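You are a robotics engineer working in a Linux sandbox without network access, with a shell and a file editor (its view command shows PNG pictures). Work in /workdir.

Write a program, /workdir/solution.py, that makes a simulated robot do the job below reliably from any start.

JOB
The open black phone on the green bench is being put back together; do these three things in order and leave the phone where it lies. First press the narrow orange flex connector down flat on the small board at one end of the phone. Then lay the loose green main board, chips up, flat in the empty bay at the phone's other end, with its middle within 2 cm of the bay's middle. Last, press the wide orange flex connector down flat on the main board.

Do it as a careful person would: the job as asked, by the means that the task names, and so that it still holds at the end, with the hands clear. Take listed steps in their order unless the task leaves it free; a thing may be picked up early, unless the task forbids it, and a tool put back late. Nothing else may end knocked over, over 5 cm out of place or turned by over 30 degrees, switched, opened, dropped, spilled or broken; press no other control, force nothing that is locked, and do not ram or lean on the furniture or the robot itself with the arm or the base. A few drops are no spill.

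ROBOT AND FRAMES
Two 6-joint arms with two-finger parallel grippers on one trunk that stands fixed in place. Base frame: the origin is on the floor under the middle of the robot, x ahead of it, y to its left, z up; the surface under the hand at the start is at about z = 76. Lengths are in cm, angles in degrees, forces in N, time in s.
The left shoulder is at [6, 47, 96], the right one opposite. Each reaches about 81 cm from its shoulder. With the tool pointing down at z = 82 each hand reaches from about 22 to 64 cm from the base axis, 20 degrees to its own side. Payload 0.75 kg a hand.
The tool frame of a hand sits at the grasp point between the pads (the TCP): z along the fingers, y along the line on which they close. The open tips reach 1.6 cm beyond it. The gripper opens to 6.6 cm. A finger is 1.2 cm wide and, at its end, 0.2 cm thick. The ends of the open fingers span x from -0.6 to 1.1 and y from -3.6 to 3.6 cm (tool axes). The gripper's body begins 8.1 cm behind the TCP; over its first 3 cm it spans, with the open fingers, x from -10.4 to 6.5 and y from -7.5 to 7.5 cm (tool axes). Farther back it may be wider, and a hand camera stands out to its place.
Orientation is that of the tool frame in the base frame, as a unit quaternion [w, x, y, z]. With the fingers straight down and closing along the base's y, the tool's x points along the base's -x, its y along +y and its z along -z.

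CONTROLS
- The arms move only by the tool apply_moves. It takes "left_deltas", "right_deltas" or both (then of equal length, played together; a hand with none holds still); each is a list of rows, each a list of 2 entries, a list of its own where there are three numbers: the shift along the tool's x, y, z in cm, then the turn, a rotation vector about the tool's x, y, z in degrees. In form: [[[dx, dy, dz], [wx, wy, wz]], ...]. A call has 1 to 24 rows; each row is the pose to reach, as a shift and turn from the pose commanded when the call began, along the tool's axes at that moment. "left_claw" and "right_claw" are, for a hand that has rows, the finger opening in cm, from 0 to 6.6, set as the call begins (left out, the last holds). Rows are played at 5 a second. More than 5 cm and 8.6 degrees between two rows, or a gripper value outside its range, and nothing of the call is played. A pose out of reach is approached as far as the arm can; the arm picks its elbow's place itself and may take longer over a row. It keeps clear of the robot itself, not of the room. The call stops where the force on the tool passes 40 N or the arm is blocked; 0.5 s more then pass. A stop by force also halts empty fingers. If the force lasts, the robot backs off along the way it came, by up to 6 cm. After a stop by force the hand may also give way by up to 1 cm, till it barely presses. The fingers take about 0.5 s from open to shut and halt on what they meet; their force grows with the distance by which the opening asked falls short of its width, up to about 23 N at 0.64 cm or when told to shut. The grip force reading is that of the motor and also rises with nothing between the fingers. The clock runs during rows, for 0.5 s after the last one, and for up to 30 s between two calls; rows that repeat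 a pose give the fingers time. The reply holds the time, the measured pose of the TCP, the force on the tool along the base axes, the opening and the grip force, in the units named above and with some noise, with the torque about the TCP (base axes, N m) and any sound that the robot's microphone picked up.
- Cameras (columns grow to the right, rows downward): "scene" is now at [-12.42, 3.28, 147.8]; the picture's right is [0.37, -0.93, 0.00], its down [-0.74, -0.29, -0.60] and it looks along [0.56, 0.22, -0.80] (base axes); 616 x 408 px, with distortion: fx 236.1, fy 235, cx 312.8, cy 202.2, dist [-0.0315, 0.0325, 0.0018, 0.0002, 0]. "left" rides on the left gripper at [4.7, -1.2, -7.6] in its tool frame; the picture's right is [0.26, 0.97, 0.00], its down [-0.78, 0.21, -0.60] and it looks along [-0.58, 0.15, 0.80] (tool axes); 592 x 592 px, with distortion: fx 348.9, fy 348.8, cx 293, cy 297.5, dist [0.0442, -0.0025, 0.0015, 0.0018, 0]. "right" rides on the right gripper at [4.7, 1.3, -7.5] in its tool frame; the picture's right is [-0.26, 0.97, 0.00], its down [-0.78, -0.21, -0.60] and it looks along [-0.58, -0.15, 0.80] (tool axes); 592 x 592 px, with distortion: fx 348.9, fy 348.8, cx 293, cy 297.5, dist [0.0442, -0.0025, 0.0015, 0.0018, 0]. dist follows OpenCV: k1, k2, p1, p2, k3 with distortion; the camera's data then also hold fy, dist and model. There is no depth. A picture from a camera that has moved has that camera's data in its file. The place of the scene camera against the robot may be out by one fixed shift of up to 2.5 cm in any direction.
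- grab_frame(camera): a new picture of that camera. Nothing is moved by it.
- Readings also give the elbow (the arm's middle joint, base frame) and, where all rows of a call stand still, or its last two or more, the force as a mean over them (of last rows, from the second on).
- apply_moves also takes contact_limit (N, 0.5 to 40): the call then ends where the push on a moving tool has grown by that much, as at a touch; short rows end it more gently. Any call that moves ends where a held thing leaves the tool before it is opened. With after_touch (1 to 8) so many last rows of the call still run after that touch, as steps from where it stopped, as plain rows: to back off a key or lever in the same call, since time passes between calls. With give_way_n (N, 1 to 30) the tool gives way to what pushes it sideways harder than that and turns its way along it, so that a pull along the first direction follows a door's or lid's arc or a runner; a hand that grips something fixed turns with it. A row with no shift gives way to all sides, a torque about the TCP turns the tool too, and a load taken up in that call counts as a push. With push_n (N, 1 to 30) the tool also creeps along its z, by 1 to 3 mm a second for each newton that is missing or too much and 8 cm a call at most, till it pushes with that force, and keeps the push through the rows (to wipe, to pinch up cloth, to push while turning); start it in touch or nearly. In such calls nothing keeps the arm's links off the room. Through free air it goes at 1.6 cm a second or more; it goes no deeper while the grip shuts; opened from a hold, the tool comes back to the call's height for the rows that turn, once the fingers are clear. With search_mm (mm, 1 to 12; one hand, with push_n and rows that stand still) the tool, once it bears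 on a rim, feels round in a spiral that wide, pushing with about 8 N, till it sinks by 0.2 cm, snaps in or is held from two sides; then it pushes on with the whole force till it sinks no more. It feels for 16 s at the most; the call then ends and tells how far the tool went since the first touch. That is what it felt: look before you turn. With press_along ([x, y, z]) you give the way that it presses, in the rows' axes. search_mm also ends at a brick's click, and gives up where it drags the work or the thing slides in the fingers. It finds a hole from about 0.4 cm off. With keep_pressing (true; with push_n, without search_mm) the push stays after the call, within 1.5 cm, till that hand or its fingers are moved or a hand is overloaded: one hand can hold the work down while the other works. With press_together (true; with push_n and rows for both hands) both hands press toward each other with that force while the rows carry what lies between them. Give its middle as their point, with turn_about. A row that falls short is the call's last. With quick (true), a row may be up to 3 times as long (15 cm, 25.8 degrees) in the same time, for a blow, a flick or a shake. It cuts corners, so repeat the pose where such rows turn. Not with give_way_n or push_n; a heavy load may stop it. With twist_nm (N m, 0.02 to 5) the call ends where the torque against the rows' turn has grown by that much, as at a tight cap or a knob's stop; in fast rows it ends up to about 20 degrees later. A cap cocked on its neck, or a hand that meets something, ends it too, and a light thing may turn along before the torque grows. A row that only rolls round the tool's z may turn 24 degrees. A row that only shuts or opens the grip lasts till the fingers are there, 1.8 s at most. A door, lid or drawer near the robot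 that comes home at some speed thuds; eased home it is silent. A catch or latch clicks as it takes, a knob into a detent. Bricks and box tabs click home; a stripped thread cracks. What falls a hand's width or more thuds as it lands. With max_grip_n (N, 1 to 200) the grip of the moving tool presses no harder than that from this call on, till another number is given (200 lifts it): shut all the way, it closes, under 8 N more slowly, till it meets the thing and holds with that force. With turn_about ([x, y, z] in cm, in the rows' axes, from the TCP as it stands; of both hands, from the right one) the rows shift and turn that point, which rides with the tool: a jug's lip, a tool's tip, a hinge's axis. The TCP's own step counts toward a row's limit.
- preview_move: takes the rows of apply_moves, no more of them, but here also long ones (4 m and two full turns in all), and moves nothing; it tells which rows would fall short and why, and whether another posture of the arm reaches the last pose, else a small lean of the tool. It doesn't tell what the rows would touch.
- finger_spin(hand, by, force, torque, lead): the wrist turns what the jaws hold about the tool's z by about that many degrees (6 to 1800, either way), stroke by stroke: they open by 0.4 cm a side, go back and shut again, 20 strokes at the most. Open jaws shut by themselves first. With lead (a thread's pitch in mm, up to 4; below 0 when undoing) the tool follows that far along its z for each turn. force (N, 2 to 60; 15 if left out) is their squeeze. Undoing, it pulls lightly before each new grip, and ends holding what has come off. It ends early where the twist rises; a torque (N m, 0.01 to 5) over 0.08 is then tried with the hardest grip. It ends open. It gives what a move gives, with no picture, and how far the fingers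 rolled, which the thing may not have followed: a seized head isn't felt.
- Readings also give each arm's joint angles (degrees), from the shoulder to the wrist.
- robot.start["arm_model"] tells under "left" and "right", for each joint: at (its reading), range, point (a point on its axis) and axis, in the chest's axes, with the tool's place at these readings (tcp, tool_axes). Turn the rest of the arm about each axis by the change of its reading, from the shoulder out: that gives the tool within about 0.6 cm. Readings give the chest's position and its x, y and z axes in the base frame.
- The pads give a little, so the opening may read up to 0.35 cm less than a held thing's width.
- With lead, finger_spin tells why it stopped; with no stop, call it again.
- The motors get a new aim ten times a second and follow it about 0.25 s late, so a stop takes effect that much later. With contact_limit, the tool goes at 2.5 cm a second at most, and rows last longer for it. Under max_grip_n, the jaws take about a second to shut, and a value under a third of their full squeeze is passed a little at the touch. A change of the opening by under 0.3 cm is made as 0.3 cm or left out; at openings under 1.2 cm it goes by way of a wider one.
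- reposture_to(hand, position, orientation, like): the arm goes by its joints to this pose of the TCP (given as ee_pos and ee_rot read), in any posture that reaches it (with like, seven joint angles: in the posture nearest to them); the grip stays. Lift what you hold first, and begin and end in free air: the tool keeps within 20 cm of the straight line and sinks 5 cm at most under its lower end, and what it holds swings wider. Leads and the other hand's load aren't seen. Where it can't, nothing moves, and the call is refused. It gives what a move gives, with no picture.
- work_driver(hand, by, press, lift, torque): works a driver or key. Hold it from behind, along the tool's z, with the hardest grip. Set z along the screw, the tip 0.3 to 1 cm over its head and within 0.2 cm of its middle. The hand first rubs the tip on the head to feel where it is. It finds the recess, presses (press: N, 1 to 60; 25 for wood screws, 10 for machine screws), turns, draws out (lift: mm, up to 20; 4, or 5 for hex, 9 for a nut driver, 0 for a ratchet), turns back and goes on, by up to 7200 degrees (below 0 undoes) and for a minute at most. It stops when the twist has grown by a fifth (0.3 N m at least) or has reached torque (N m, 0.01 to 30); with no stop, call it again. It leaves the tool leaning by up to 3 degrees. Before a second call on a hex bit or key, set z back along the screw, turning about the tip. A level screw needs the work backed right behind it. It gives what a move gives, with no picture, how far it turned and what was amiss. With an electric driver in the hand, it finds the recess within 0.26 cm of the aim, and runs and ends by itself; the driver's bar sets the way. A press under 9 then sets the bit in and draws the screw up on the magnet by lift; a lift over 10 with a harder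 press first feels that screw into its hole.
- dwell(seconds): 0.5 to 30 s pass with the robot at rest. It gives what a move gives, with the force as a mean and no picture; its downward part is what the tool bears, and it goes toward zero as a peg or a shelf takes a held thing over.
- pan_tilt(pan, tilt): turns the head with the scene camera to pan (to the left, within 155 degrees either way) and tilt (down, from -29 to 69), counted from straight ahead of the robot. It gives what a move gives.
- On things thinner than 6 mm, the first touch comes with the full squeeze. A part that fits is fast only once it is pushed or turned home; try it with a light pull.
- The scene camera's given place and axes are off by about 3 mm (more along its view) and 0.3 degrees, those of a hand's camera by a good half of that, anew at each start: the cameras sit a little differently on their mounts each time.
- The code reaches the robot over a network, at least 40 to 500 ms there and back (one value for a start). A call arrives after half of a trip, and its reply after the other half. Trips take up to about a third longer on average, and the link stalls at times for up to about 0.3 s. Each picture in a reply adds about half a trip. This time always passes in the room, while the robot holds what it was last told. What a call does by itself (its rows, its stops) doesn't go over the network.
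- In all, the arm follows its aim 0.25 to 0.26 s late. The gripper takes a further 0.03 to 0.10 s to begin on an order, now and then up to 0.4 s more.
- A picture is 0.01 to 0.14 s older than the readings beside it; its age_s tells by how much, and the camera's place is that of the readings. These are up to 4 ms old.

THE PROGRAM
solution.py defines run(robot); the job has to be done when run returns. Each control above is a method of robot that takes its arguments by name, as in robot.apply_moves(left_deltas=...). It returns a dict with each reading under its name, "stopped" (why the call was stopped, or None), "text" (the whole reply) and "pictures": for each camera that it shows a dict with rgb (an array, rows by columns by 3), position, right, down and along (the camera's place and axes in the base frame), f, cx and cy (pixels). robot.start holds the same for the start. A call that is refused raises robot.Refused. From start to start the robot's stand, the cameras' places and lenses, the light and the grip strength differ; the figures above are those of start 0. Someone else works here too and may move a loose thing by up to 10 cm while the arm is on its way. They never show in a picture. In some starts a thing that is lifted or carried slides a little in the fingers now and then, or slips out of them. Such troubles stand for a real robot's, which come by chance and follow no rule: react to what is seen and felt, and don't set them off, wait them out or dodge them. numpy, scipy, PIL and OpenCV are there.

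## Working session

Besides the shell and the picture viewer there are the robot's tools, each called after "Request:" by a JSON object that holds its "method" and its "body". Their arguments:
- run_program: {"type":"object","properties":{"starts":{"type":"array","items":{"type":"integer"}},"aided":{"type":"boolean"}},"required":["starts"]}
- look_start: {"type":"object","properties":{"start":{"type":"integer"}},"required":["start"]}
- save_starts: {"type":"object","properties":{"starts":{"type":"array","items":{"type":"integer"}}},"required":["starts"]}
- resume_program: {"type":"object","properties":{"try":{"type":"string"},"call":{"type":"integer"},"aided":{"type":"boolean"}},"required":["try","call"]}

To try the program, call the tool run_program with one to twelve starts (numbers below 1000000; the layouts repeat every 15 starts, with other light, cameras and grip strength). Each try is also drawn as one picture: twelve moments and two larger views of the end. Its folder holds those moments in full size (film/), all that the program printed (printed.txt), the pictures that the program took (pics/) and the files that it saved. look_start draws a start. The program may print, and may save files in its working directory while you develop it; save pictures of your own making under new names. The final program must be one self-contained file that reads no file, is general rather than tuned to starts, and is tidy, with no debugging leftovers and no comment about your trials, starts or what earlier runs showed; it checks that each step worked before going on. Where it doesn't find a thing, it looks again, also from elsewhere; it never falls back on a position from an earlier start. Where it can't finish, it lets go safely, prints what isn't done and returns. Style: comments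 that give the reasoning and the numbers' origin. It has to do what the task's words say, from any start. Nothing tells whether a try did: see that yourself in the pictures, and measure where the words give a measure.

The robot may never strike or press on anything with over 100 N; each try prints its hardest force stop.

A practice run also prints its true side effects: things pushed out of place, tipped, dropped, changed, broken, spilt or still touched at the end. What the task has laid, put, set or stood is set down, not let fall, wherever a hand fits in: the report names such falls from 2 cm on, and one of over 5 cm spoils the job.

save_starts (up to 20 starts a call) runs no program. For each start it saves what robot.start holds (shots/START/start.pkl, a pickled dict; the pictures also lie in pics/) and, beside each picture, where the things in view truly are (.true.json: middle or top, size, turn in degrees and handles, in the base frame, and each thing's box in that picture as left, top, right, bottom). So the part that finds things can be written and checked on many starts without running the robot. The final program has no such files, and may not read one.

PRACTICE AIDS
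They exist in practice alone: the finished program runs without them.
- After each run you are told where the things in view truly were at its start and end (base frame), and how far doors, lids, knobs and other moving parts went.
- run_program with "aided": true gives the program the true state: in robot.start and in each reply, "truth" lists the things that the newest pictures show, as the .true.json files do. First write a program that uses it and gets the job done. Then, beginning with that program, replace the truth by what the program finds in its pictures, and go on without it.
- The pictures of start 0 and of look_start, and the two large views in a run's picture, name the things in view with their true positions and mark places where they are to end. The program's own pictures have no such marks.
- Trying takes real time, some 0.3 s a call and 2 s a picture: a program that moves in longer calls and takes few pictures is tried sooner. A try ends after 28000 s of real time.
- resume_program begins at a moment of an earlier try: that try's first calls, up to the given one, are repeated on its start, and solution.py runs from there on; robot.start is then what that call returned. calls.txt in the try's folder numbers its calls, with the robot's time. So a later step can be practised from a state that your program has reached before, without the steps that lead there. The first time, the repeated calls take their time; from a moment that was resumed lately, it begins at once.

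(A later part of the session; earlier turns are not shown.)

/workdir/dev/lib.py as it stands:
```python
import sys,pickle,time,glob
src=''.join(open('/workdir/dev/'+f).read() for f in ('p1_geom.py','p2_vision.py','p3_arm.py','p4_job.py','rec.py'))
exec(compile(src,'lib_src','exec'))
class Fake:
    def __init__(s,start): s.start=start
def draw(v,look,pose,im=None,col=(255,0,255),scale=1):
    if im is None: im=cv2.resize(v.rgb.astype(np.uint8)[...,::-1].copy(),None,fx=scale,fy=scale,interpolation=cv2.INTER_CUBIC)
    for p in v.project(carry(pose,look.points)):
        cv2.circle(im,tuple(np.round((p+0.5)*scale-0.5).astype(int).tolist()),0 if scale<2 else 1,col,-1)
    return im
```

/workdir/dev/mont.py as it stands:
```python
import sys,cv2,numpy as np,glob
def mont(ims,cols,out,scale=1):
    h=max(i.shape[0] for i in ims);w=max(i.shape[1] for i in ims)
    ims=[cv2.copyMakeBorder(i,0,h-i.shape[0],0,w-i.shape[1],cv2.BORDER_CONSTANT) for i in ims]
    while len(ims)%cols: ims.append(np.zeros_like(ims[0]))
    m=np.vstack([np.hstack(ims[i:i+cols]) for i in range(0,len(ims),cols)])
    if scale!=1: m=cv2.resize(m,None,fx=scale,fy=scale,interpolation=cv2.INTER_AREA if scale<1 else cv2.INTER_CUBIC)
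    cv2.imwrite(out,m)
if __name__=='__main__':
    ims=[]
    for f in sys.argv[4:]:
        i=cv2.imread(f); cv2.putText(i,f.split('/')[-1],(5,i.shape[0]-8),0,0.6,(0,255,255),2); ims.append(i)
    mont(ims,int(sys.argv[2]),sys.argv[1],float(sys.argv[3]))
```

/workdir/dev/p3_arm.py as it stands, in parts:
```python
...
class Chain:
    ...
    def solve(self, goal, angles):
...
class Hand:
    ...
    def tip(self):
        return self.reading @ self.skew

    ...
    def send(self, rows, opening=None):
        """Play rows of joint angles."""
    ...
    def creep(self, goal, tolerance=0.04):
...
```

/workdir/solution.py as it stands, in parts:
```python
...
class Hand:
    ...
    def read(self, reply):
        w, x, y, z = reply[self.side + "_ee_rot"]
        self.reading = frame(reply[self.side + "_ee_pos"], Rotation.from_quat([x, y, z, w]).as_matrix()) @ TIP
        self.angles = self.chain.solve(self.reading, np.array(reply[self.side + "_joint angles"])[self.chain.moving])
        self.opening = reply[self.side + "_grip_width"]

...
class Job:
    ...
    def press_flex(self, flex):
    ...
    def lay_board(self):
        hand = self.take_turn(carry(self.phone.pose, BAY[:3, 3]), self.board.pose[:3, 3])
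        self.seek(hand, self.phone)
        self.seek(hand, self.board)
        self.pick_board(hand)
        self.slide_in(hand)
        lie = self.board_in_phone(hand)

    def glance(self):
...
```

```bash
cd /workdir; cat > dev/replay.py <<'E'
import sys,pickle
def load(d,path='/workdir/solution.py'):
    g={'__name__':'sol'}; exec(compile(open(path).read(),path,'exec'),g)
    log=pickle.load(open(d+'/log.pkl','rb'))
    class R:
        class Refused(Exception): pass
        def __init__(s): s.start=log[0][2]; s.i=0
        def __getattr__(s,name):
            def call(**kw):
                s.i+=1
                if s.i>=len(log): s.kw=kw; raise EOFError(name)
                assert log[s.i][0]==name,(s.i,name,log[s.i][0])
                return log[s.i][2]
            return call
    return g,R(),log
E
cat > /tmp/r1.py <<'E'
import sys; sys.path.append('/workdir/dev'); from replay import *
import numpy as np
g,r,log=load(sys.argv[1])
g['Job'].note=lambda *a:None
job=g['Job'](r)
try:
    job.glance(); job.press_flex(g['NARROW']); job.lay_board(); job.press_flex(g['WIDE'])
except EOFError:
    for k,v in r.kw.items(): print(k,np.array(v)[:3] if 'delta' in k else v)
    for h in job.hands: print(h.side,h.sag,h.play,g['show'](h.skew),g['show'](h.sent),g['show'](h.reading),h.angles)
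E
python3 /tmp/r1.py runs/013_start3; python3 /tmp/r1.py runs/013_start1
```

```text
left_deltas [[[-0.57 -2.9   1.01]
  [-1.83  3.   58.89]]

 [[-0.29 -3.05  1.51]
  [-1.36  2.41 53.  ]]

 [[-0.02 -3.19  2.01]
  [-0.89  1.83 47.11]]]
left_claw 6.6
left [ 0.16 -0.5  -0.04  0.24  0.1  -0.35] [0.24 1.07 0.25 0.1  0.1  0.27] [0.22 0.65 0.22] [ 3.9  -1.36  0.17] [32.39 -2.33 85.29] [ -5.72  -2.5  179.84] [31.76  0.21 84.72] [ -6.95  -1.53 120.74] [  62.91   38.06   71.02   -4.56   66.84 -174.64]
right [ 0.03 -0.2   0.02 -0.13  0.01  0.09] [0.14 1.01 0.38 0.26 0.2  0.1 ] [-0.14 -0.71  0.06] [-4.23  0.84  0.  ] [ 31.87 -27.74  96.18] [  -0.69   -6.29 -176.34] [ 31.75 -27.66  96.29] [  -0.71   -5.47 -176.25] [  38.97   -3.55  110.01   -2.66   76.03 -144.04]
left_deltas [[[  -1.29   -3.19   -0.83]
  [   1.46    0.29 -146.76]]

 [[  -1.54   -3.62   -0.32]
  [   1.01    0.11 -146.81]]

 [[  -2.31   -6.4     1.19]
  [   0.71    0.09 -150.99]]]
left_claw 6.6
left [-0.2 -1.   0.4  0.  -0.2 -0.2] [0.27 1.32 0.62 0.18 0.34 0.32] [0. 0. 0.] [0. 0. 0.] [31.92 27.07 96.36] [-0.36 -0.48 -0.23] [33.81 23.5  96.81] [ -1.22   0.15 146.53] [  40.42    1.44  103.     -0.28   74.64 -173.01]
right [ 0.07 -0.37  0.06  0.    0.04  0.15] [0.1  1.22 0.56 0.18 0.26 0.1 ] [-0.4  -0.3  -0.13] [-1.86  2.45 -0.01] [ 31.57 -27.33  96.45] [  3.29   2.36 177.69] [ 31.66 -27.4   96.86] [  2.67   1.24 177.68] [  37.43   -4.06  109.38    0.43   76.49 -140.44]
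```

```bash
cd /workdir; rm -f v/a.png; p=runs/013_start3/pics; python3 dev/mont.py v/a.png 3 1.0 $p/068_left.png $p/075_left.png $p/124_left.png $p/126_left.png $p/128_left.png $p/158_left.png $p/160_left.png $p/163_left.png $p/166_left.png
```

```text
(no output)
```

View /workdir/v/a.png

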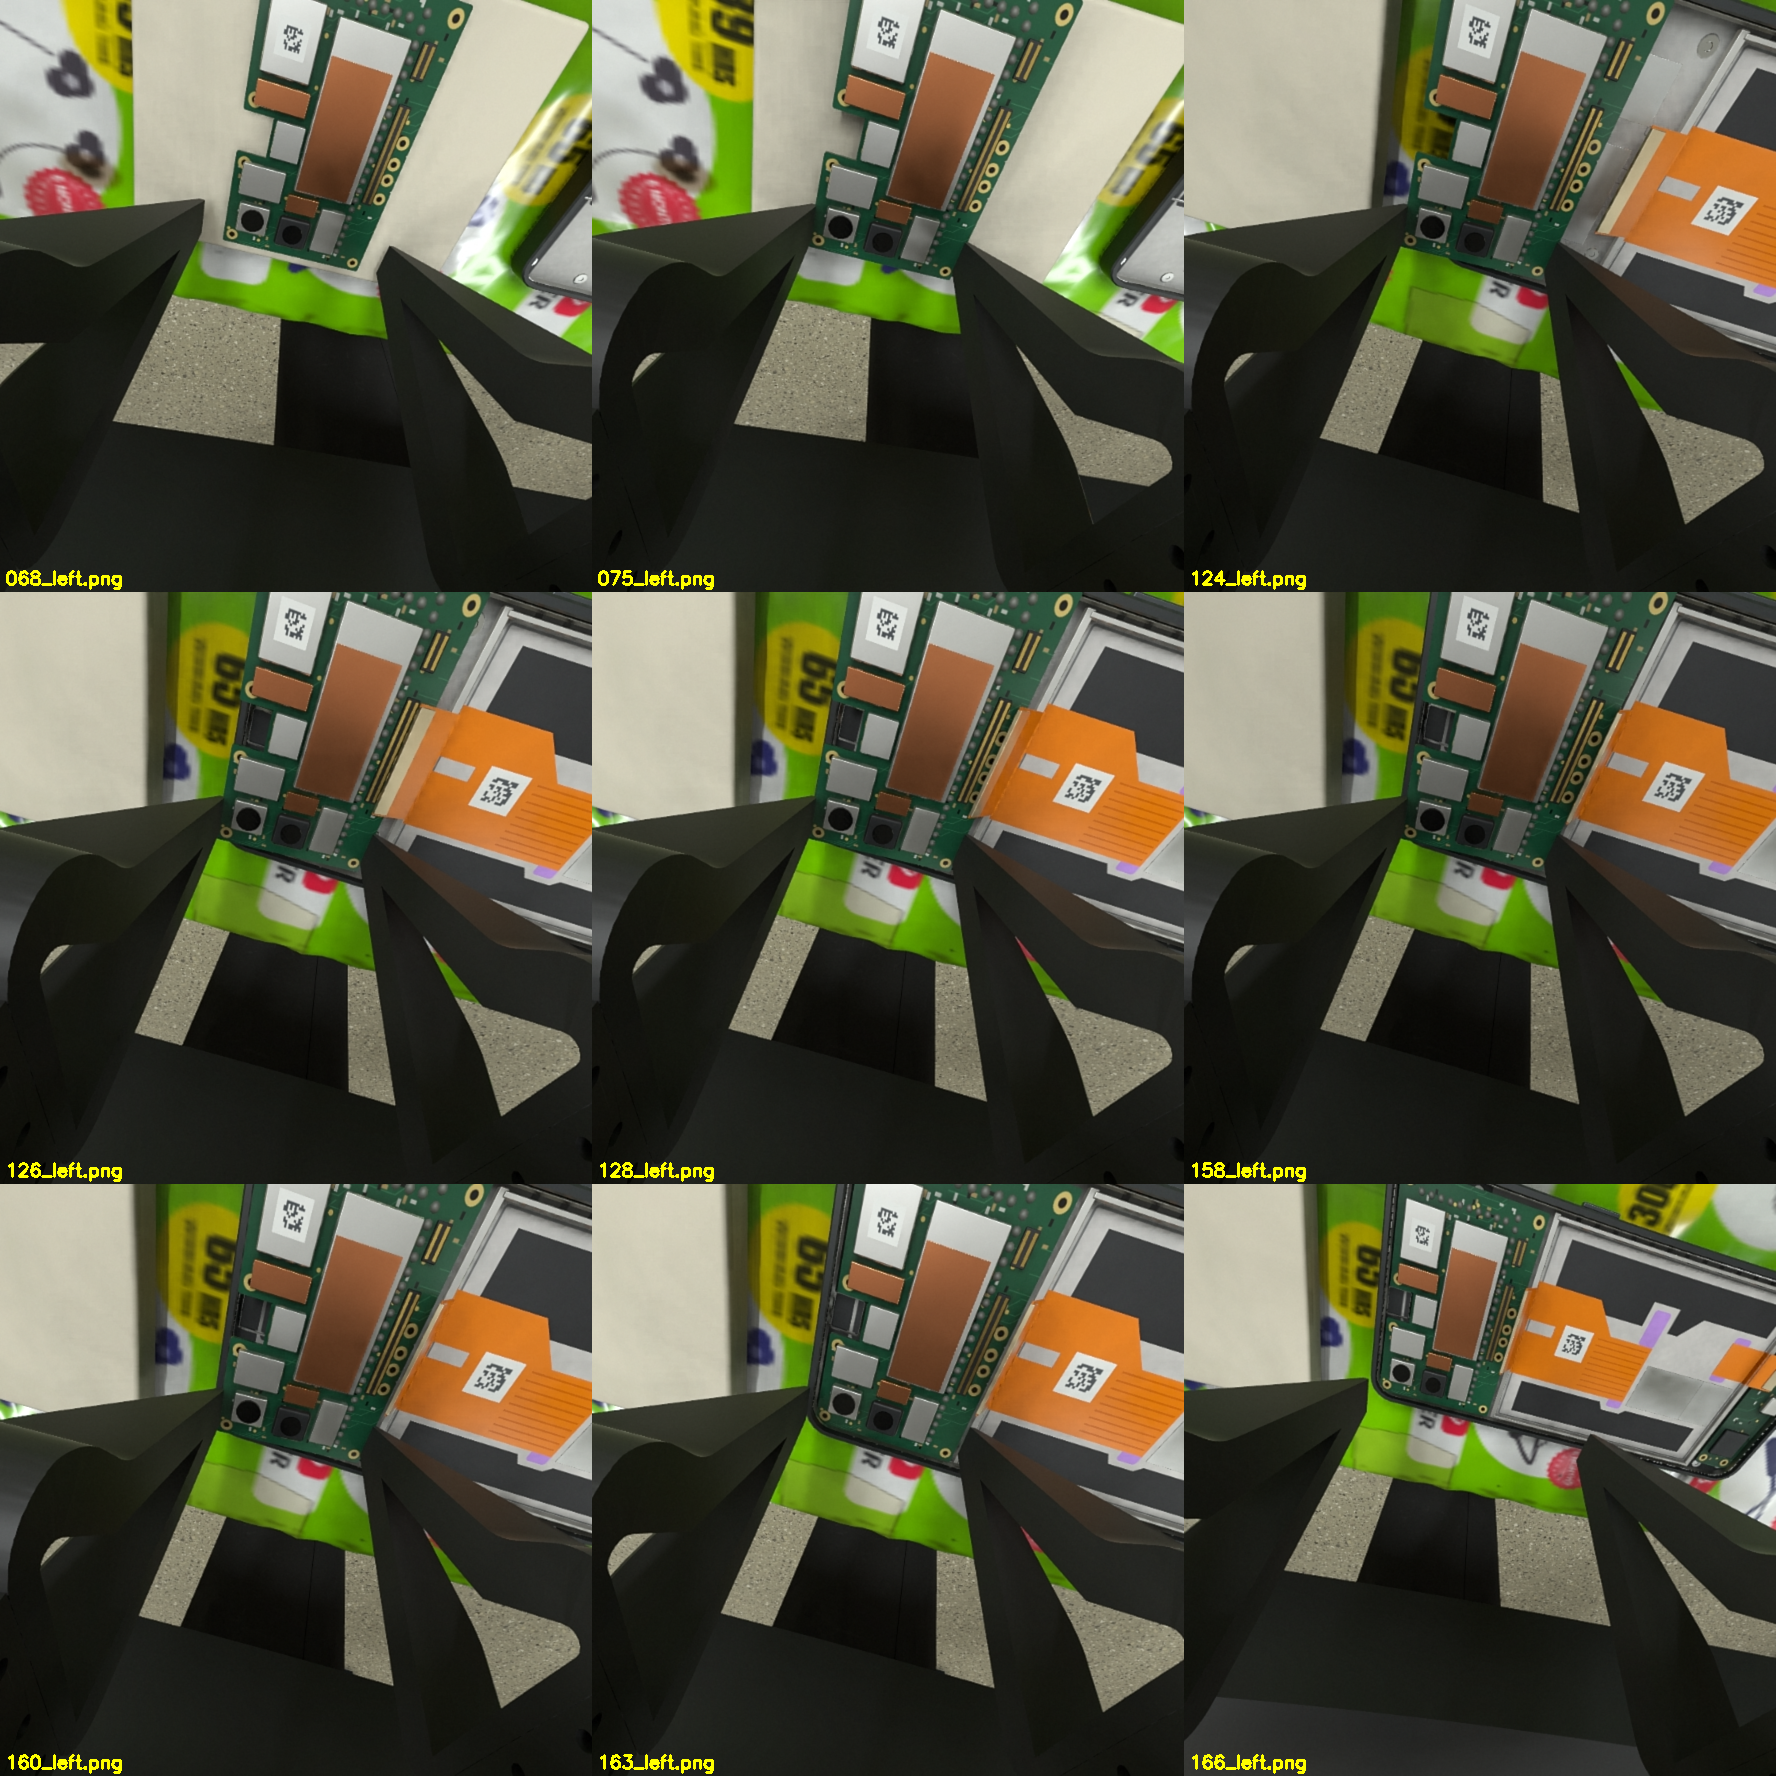

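```bash
cd /workdir; cat dev/jt.py; cat > /tmp/r2.py <<'E'
import sys; sys.path.append('/workdir/dev'); from replay import *
import numpy as np
g,r,log=load(sys.argv[1])
g['Job'].note=lambda *a:None
H=g['Hand']; send=H.send; creep=H.creep
st={'goal':None}
def s2(self,rows,opening=None):
    a=self.angles.copy(); send(self,rows,opening)
    if st['goal'] is not None:
        goal=st['goal']; miss=np.append(goal[:3,3]-self.tip[:3,3],g['turn_of'](goal@g['inverse'](self.tip)))
        print(r.i,'lead',rows[-1]-a-self.sag,'moved',self.angles-a,'miss',miss)
def c2(self,goal,*a,**k):
    st['goal']=goal; print('creep',self.sag,self.play,'want',self.chain.solve(goal@g['inverse'](self.skew),self.angles)-self.angles); creep(self,goal,*a,**k); st['goal']=None
H.send=s2; H.creep=c2
job=g['Job'](r)
np.set_printoptions(formatter={'float':lambda x:'%5.2f'%x})
try:
    job.glance(); job.press_flex(g['NARROW']); job.lay_board(); job.press_flex(g['WIDE'])
except EOFError: pass
print(log[0][2]['arm_model']['left']['range'])
E
python3 /tmp/r2.py runs/013_start3 | awk 'NR<29 || NR>66'
```

```text
exec(open('/workdir/dev/lib.py').read())
def joints(d,side):
    log=pickle.load(open(d+'/log.pkl','rb')); H=Hand(Fake(log[0][2]),side); out=[]
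    for i,(name,kw,r) in enumerate(log):
        if name=='apply_moves' and side+'_deltas' in kw:
            q0=H.angles; base=H.sent@inverse(TIP); qs=[H.chain.solve(H.sent,q0)]
            for row in kw[side+'_deltas']:
                P=base@frame(row[0],row[1])@TIP; qs.append(H.chain.solve(P,qs[-1]))
            H.read(r); H.sent=H.reading if r['stopped'] else P
            out.append((i,q0,np.array(qs),H.angles,r))
    return out
if __name__=='__main__':
    for i,q0,qs,q1,r in joints(sys.argv[1],sys.argv[2]):
        print('%3d n%2d'%(i,len(qs)-1),'dcmd',qs[-1]-qs[0],'dq',q1-q0,'lead',qs[-1]-q1)
creep [-0.06 -0.47  0.16  0.07 -0.13 -0.21] [ 0.12  1.11  0.41  0.14  0.25  0.21] want [-0.00  0.28 -0.18  0.80  0.29 -0.80]
29 lead [ 0.22  0.98  0.35  0.15 -0.00 -0.18] moved [ 0.02 -0.03  0.06 -0.02  0.22 -0.20] miss [-0.15 -0.14 -0.14 -0.17  0.60 -0.01]
30 lead [ 0.22  1.05 -0.38  0.16 -0.24  0.20] moved [ 0.01  0.01 -0.05 -0.06 -0.12  0.17] miss [-0.20 -0.08 -0.15 -0.05  0.71 -0.12]
31 lead [ 0.23  1.07 -0.14  0.17 -0.23  0.18] moved [ 0.01  0.04 -0.08  0.02 -0.22  0.00] miss [-0.25  0.04 -0.16  0.18  0.82 -0.11]
32 lead [ 0.22  1.05  0.41  0.17  0.22  0.12] moved [ 0.07  0.01  0.16  0.04 -0.01 -0.07] miss [-0.13 -0.03 -0.09  0.06  0.71  0.00]
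33 lead [ 0.18  1.07  0.18  0.16  0.22  0.20] moved [ 0.04  0.04 -0.01 -0.08  0.08  0.09] miss [-0.11 -0.05 -0.06 -0.05  0.71 -0.00]
34 lead [ 0.18  0.94 -0.11  0.17  0.11  0.21] moved [ 0.03 -0.02  0.06 -0.00 -0.04  0.03] miss [-0.08 -0.06 -0.05 -0.05  0.71 -0.00]
35 lead [ 0.18  1.00 -0.36  0.17  0.11  0.17] moved [-0.00  0.02 -0.04  0.00  0.02 -0.01] miss [-0.09 -0.05 -0.05 -0.05  0.71 -0.00]
36 lead [ 0.18  0.88 -0.25  0.17  0.13  0.19] moved [ 0.02  0.02 -0.04  0.00  0.02  0.01] miss [-0.09 -0.03 -0.05 -0.05  0.71 -0.00]
37 lead [ 0.18  0.74  0.01  0.18  0.17  0.15] moved [ 0.01 -0.01  0.01 -0.00 -0.01  0.01] miss [-0.08 -0.03 -0.05 -0.05  0.71 -0.00]
38 lead [ 0.18  0.79 -0.09  0.18  0.16  0.12] moved [-0.01  0.00  0.02 -0.00 -0.03 -0.00] miss [-0.08 -0.04 -0.04 -0.05  0.71 -0.00]
39 lead [ 0.18  0.70 -0.17  0.18  0.19  0.13] moved [ 0.03  0.05 -0.08 -0.07  0.14  0.08] miss [-0.08 -0.04 -0.04 -0.17  0.71 -0.01]
40 lead [ 0.19  0.65 -0.11  0.19  0.05  0.14] moved [ 0.05 -0.02 -0.00 -0.01  0.29  0.05] miss [-0.01 -0.11 -0.06 -0.40  0.60 -0.01]
41 lead [ 0.17  1.37 -0.44  0.19 -0.23  0.04] moved [-0.02  0.03 -0.03  0.02 -0.26 -0.03] miss [-0.07 -0.02 -0.05 -0.17  0.71 -0.01]
42 lead [ 0.18  0.73  0.01  0.20  0.04  0.07] moved [-0.00  0.01  0.00 -0.00 -0.02  0.00] miss [-0.07 -0.02 -0.04 -0.17  0.71 -0.01]
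43 lead [ 0.19  0.57  0.05  0.20  0.08  0.07] moved [ 0.07  0.00 -0.00 -0.08  0.10  0.01] miss [-0.03 -0.03 -0.04 -0.28  0.71  0.11]
44 lead [ 0.17  0.80 -0.35  0.20 -0.11  0.28] moved [ 0.02  0.03 -0.05  0.00  0.03  0.13] miss [-0.04 -0.01 -0.04 -0.28  0.71 -0.01]
45 lead [ 0.17  0.66 -0.13  0.20 -0.08 -0.08] moved [ 0.01  0.01 -0.02  0.00  0.01  0.01] miss [-0.04 -0.00 -0.04 -0.28  0.71 -0.01]
46 lead [ 0.17  0.59 -0.01  0.21 -0.06 -0.10] moved [ 0.04 -0.06  0.11 -0.07 -0.21  0.10] miss [-0.03  0.02 -0.04 -0.17  0.83 -0.00]
47 lead [ 0.01  0.55  0.08  0.21  0.18 -0.19] moved [ 0.00 -0.01  0.04 -0.00 -0.03  0.01] miss [-0.02  0.01 -0.03 -0.17  0.83 -0.00]
48 lead [-0.02  0.51 -0.09  0.21  0.20 -0.20] moved [-0.02  0.05 -0.12  0.05  0.48 -0.08] miss [ 0.03 -0.09 -0.04 -0.51  0.60 -0.02]
49 lead [ 0.10  1.34 -0.41  0.22 -0.23 -0.13] moved [ 0.03 -0.03  0.06 -0.06 -0.18  0.08] miss [ 0.01 -0.06 -0.04 -0.40  0.71 -0.01]
50 lead [ 0.05  1.13 -0.40  0.22 -0.22 -0.18] moved [ 0.00  0.03 -0.06  0.00  0.03 -0.00] miss [ 0.00 -0.04 -0.04 -0.40  0.71 -0.01]
51 lead [ 0.02  0.95 -0.40  0.23 -0.23 -0.18] moved [ 0.04  0.04 -0.23 -0.04  0.04  0.06] miss [-0.06  0.10 -0.10 -0.28  0.83 -0.01]
52 lead [-0.11  0.78  0.38  0.23 -0.02 -0.22] moved [-0.02  0.00  0.31 -0.03 -0.31  0.03] miss [-0.01 -0.00  0.02 -0.28  0.83 -0.01]
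53 lead [-0.05 -0.23 -0.02  0.24  0.21 -0.23] moved [-0.04 -0.03  0.08  0.06  0.10 -0.20] miss [ 0.03 -0.09  0.03 -0.40  0.71  0.10]
54 lead [ 0.00  0.00 -0.00  0.00  0.00 -0.00] moved [-0.01 -0.02  0.02  0.00  0.01  0.11] miss [ 0.02 -0.10  0.02 -0.40  0.71 -0.01]
creep [-0.05 -0.45  0.08  0.15 -0.15 -0.16] [ 0.13  1.13  0.45  0.13  0.23  0.16] want [-0.05 -0.28  0.15  0.34  0.04 -0.42]
creep [-0.05 -0.53  0.22  0.15 -0.15 -0.16] [ 0.13  1.09  0.37  0.13  0.23  0.16] want [ 0.02  0.30 -0.21  0.25 -0.18 -0.43]
109 lead [ 0.15  1.03 -0.41  0.12 -0.24 -0.18] moved [ 0.02  0.06 -0.17 -0.07 -0.05 -0.19] miss [-0.11 -0.04 -0.21 -0.05  0.33 -0.11]
110 lead [ 0.16  1.03 -0.33  0.13 -0.22 -0.14] moved [-0.02 -0.04  0.05  0.04 -0.11 -0.03] miss [-0.12 -0.01 -0.22  0.06  0.33 -0.11]
111 lead [ 0.16  1.06 -0.29  0.14 -0.22 -0.15] moved [-0.00  0.04 -0.09  0.00  0.04 -0.01] miss [-0.13  0.01 -0.22  0.06  0.33 -0.11]
112 lead [ 0.16  1.09  0.12  0.14 -0.22 -0.15] moved [ 0.05  0.08 -0.12 -0.06 -0.10  0.08] miss [-0.14  0.10 -0.20  0.18  0.45 -0.09]
113 lead [ 0.15  1.07  0.39  0.14  0.09 -0.16] moved [-0.01  0.06 -0.01  0.06  0.09 -0.04] miss [-0.11  0.06 -0.15  0.06  0.33 -0.11]
114 lead [ 0.15  1.09  0.37  0.14 -0.06 -0.17] moved [-0.01  0.00  0.08 -0.01 -0.08  0.00] miss [-0.11  0.04 -0.11  0.06  0.33 -0.11]
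115 lead [ 0.16  0.75  0.37  0.15  0.04 -0.17] moved [ 0.01  0.03 -0.06 -0.03  0.40 -0.01] miss [-0.06 -0.07 -0.13 -0.28  0.22 -0.13]
116 lead [ 0.17  1.19 -0.34  0.15 -0.22 -0.17] moved [ 0.03  0.27 -0.39 -0.04  0.22 -0.08] miss [-0.08 -0.01 -0.07 -0.40  0.21 -0.02]
117 lead [ 0.16  0.39  0.32  0.16 -0.21  0.13] moved [-0.02 -0.00  0.01  0.04 -0.12 -0.14] miss [-0.10  0.03 -0.06 -0.29  0.20  0.10]
118 lead [ 0.17 -0.00  0.37  0.17 -0.17  0.16] moved [ 0.02  0.01  0.00 -0.04  0.10  0.04] miss [-0.08 -0.01 -0.06 -0.40  0.20  0.10]
119 lead [ 0.17  0.27  0.35  0.17 -0.22  0.17] moved [ 0.01 -0.01  0.02  0.00 -0.01  0.01] miss [-0.07 -0.01 -0.06 -0.40  0.20  0.10]
120 lead [ 0.17  0.32  0.35  0.17 -0.23  0.17] moved [-0.00  0.01  0.04 -0.00 -0.05  0.00] miss [-0.07 -0.02 -0.03 -0.40  0.20  0.10]
121 lead [ 0.18 -0.00  0.36  0.18 -0.23  0.17] moved [-0.00 -0.01  0.04 -0.00 -0.03 -0.00] miss [-0.07 -0.03 -0.02 -0.40  0.20  0.10]
122 lead [ 0.18 -0.06  0.37  0.18 -0.24  0.18] moved [-0.03  0.02 -0.05  0.11  0.07 -0.08] miss [-0.06 -0.03 -0.02 -0.40  0.09  0.09]
123 lead [ 0.18 -0.02  0.31  0.18 -0.25  0.18] moved [ 0.00 -0.03  0.05 -0.00 -0.02  0.01] miss [-0.05 -0.04 -0.02 -0.40  0.09  0.09]
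124 lead [ 0.18  0.10  0.06  0.19 -0.26  0.19] moved [ 0.01 -0.05  0.18 -0.02 -0.38  0.16] miss [-0.06  0.01  0.03 -0.17  0.21 -0.01]
125 lead [ 0.18 -0.84  0.43  0.19  0.18  0.03] moved [ 0.04  0.03 -0.05 -0.09  0.24  0.06] miss [-0.03 -0.05  0.02 -0.40  0.21 -0.02]
126 lead [ 0.18 -0.28 -0.09  0.19 -0.20 -0.00] moved [-0.02 -0.03 -0.04  0.07  0.22 -0.07] miss [-0.01 -0.09 -0.03 -0.51  0.10 -0.03]
127 lead [ 0.19  0.73 -0.36  0.19 -0.23  0.04] moved [ 0.05 -0.02 -0.00 -0.10 -0.02  0.09] miss [-0.01 -0.07 -0.05 -0.51  0.21 -0.02]
128 lead [ 0.19  0.84 -0.36  0.20 -0.24 -0.02] moved [ 0.01  0.04 -0.11  0.01  0.06  0.00] miss [-0.01 -0.04 -0.06 -0.51  0.21 -0.02]
129 lead [ 0.15  0.75 -0.35  0.20 -0.24 -0.04] moved [ 0.05  0.00 -0.00 -0.11 -0.04  0.09] miss [-0.01 -0.02 -0.05 -0.51  0.32 -0.01]
130 lead [ 0.06  0.60 -0.10  0.21 -0.24 -0.11] moved [ 0.00  0.02 -0.04  0.01  0.03  0.11] miss [-0.02 -0.01 -0.05 -0.51  0.33 -0.12]
131 lead [ 0.04  0.51  0.09  0.21 -0.25 -0.17] moved [ 0.01  0.00  0.02  0.00 -0.02  0.01] miss [-0.01 -0.01 -0.04 -0.51  0.33 -0.12]
132 lead [-0.05  0.43  0.04  0.22 -0.25 -0.18] moved [ 0.00  0.00  0.00  0.00  0.00  0.00] miss [-0.01 -0.01 -0.04 -0.51  0.33 -0.12]
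133 lead [-0.05  0.43  0.04  0.22 -0.26 -0.18] moved [-0.00  0.01  0.00 -0.00 -0.01  0.00] miss [-0.01 -0.01 -0.03 -0.51  0.33 -0.12]
134 lead [ 0.00  0.00  0.00  0.00 -0.00  0.00] moved [-0.04  0.01 -0.01  0.02  0.25 -0.06] miss [ 0.01 -0.10 -0.04 -0.74  0.22 -0.14]
[[-175.0, 175.0], [-104.0, 70.0], [0.0, 0.0], [2.0, 178.0], [-175.0, 175.0], [-105.0, 126.0], [-175.0, 175.0]]
```

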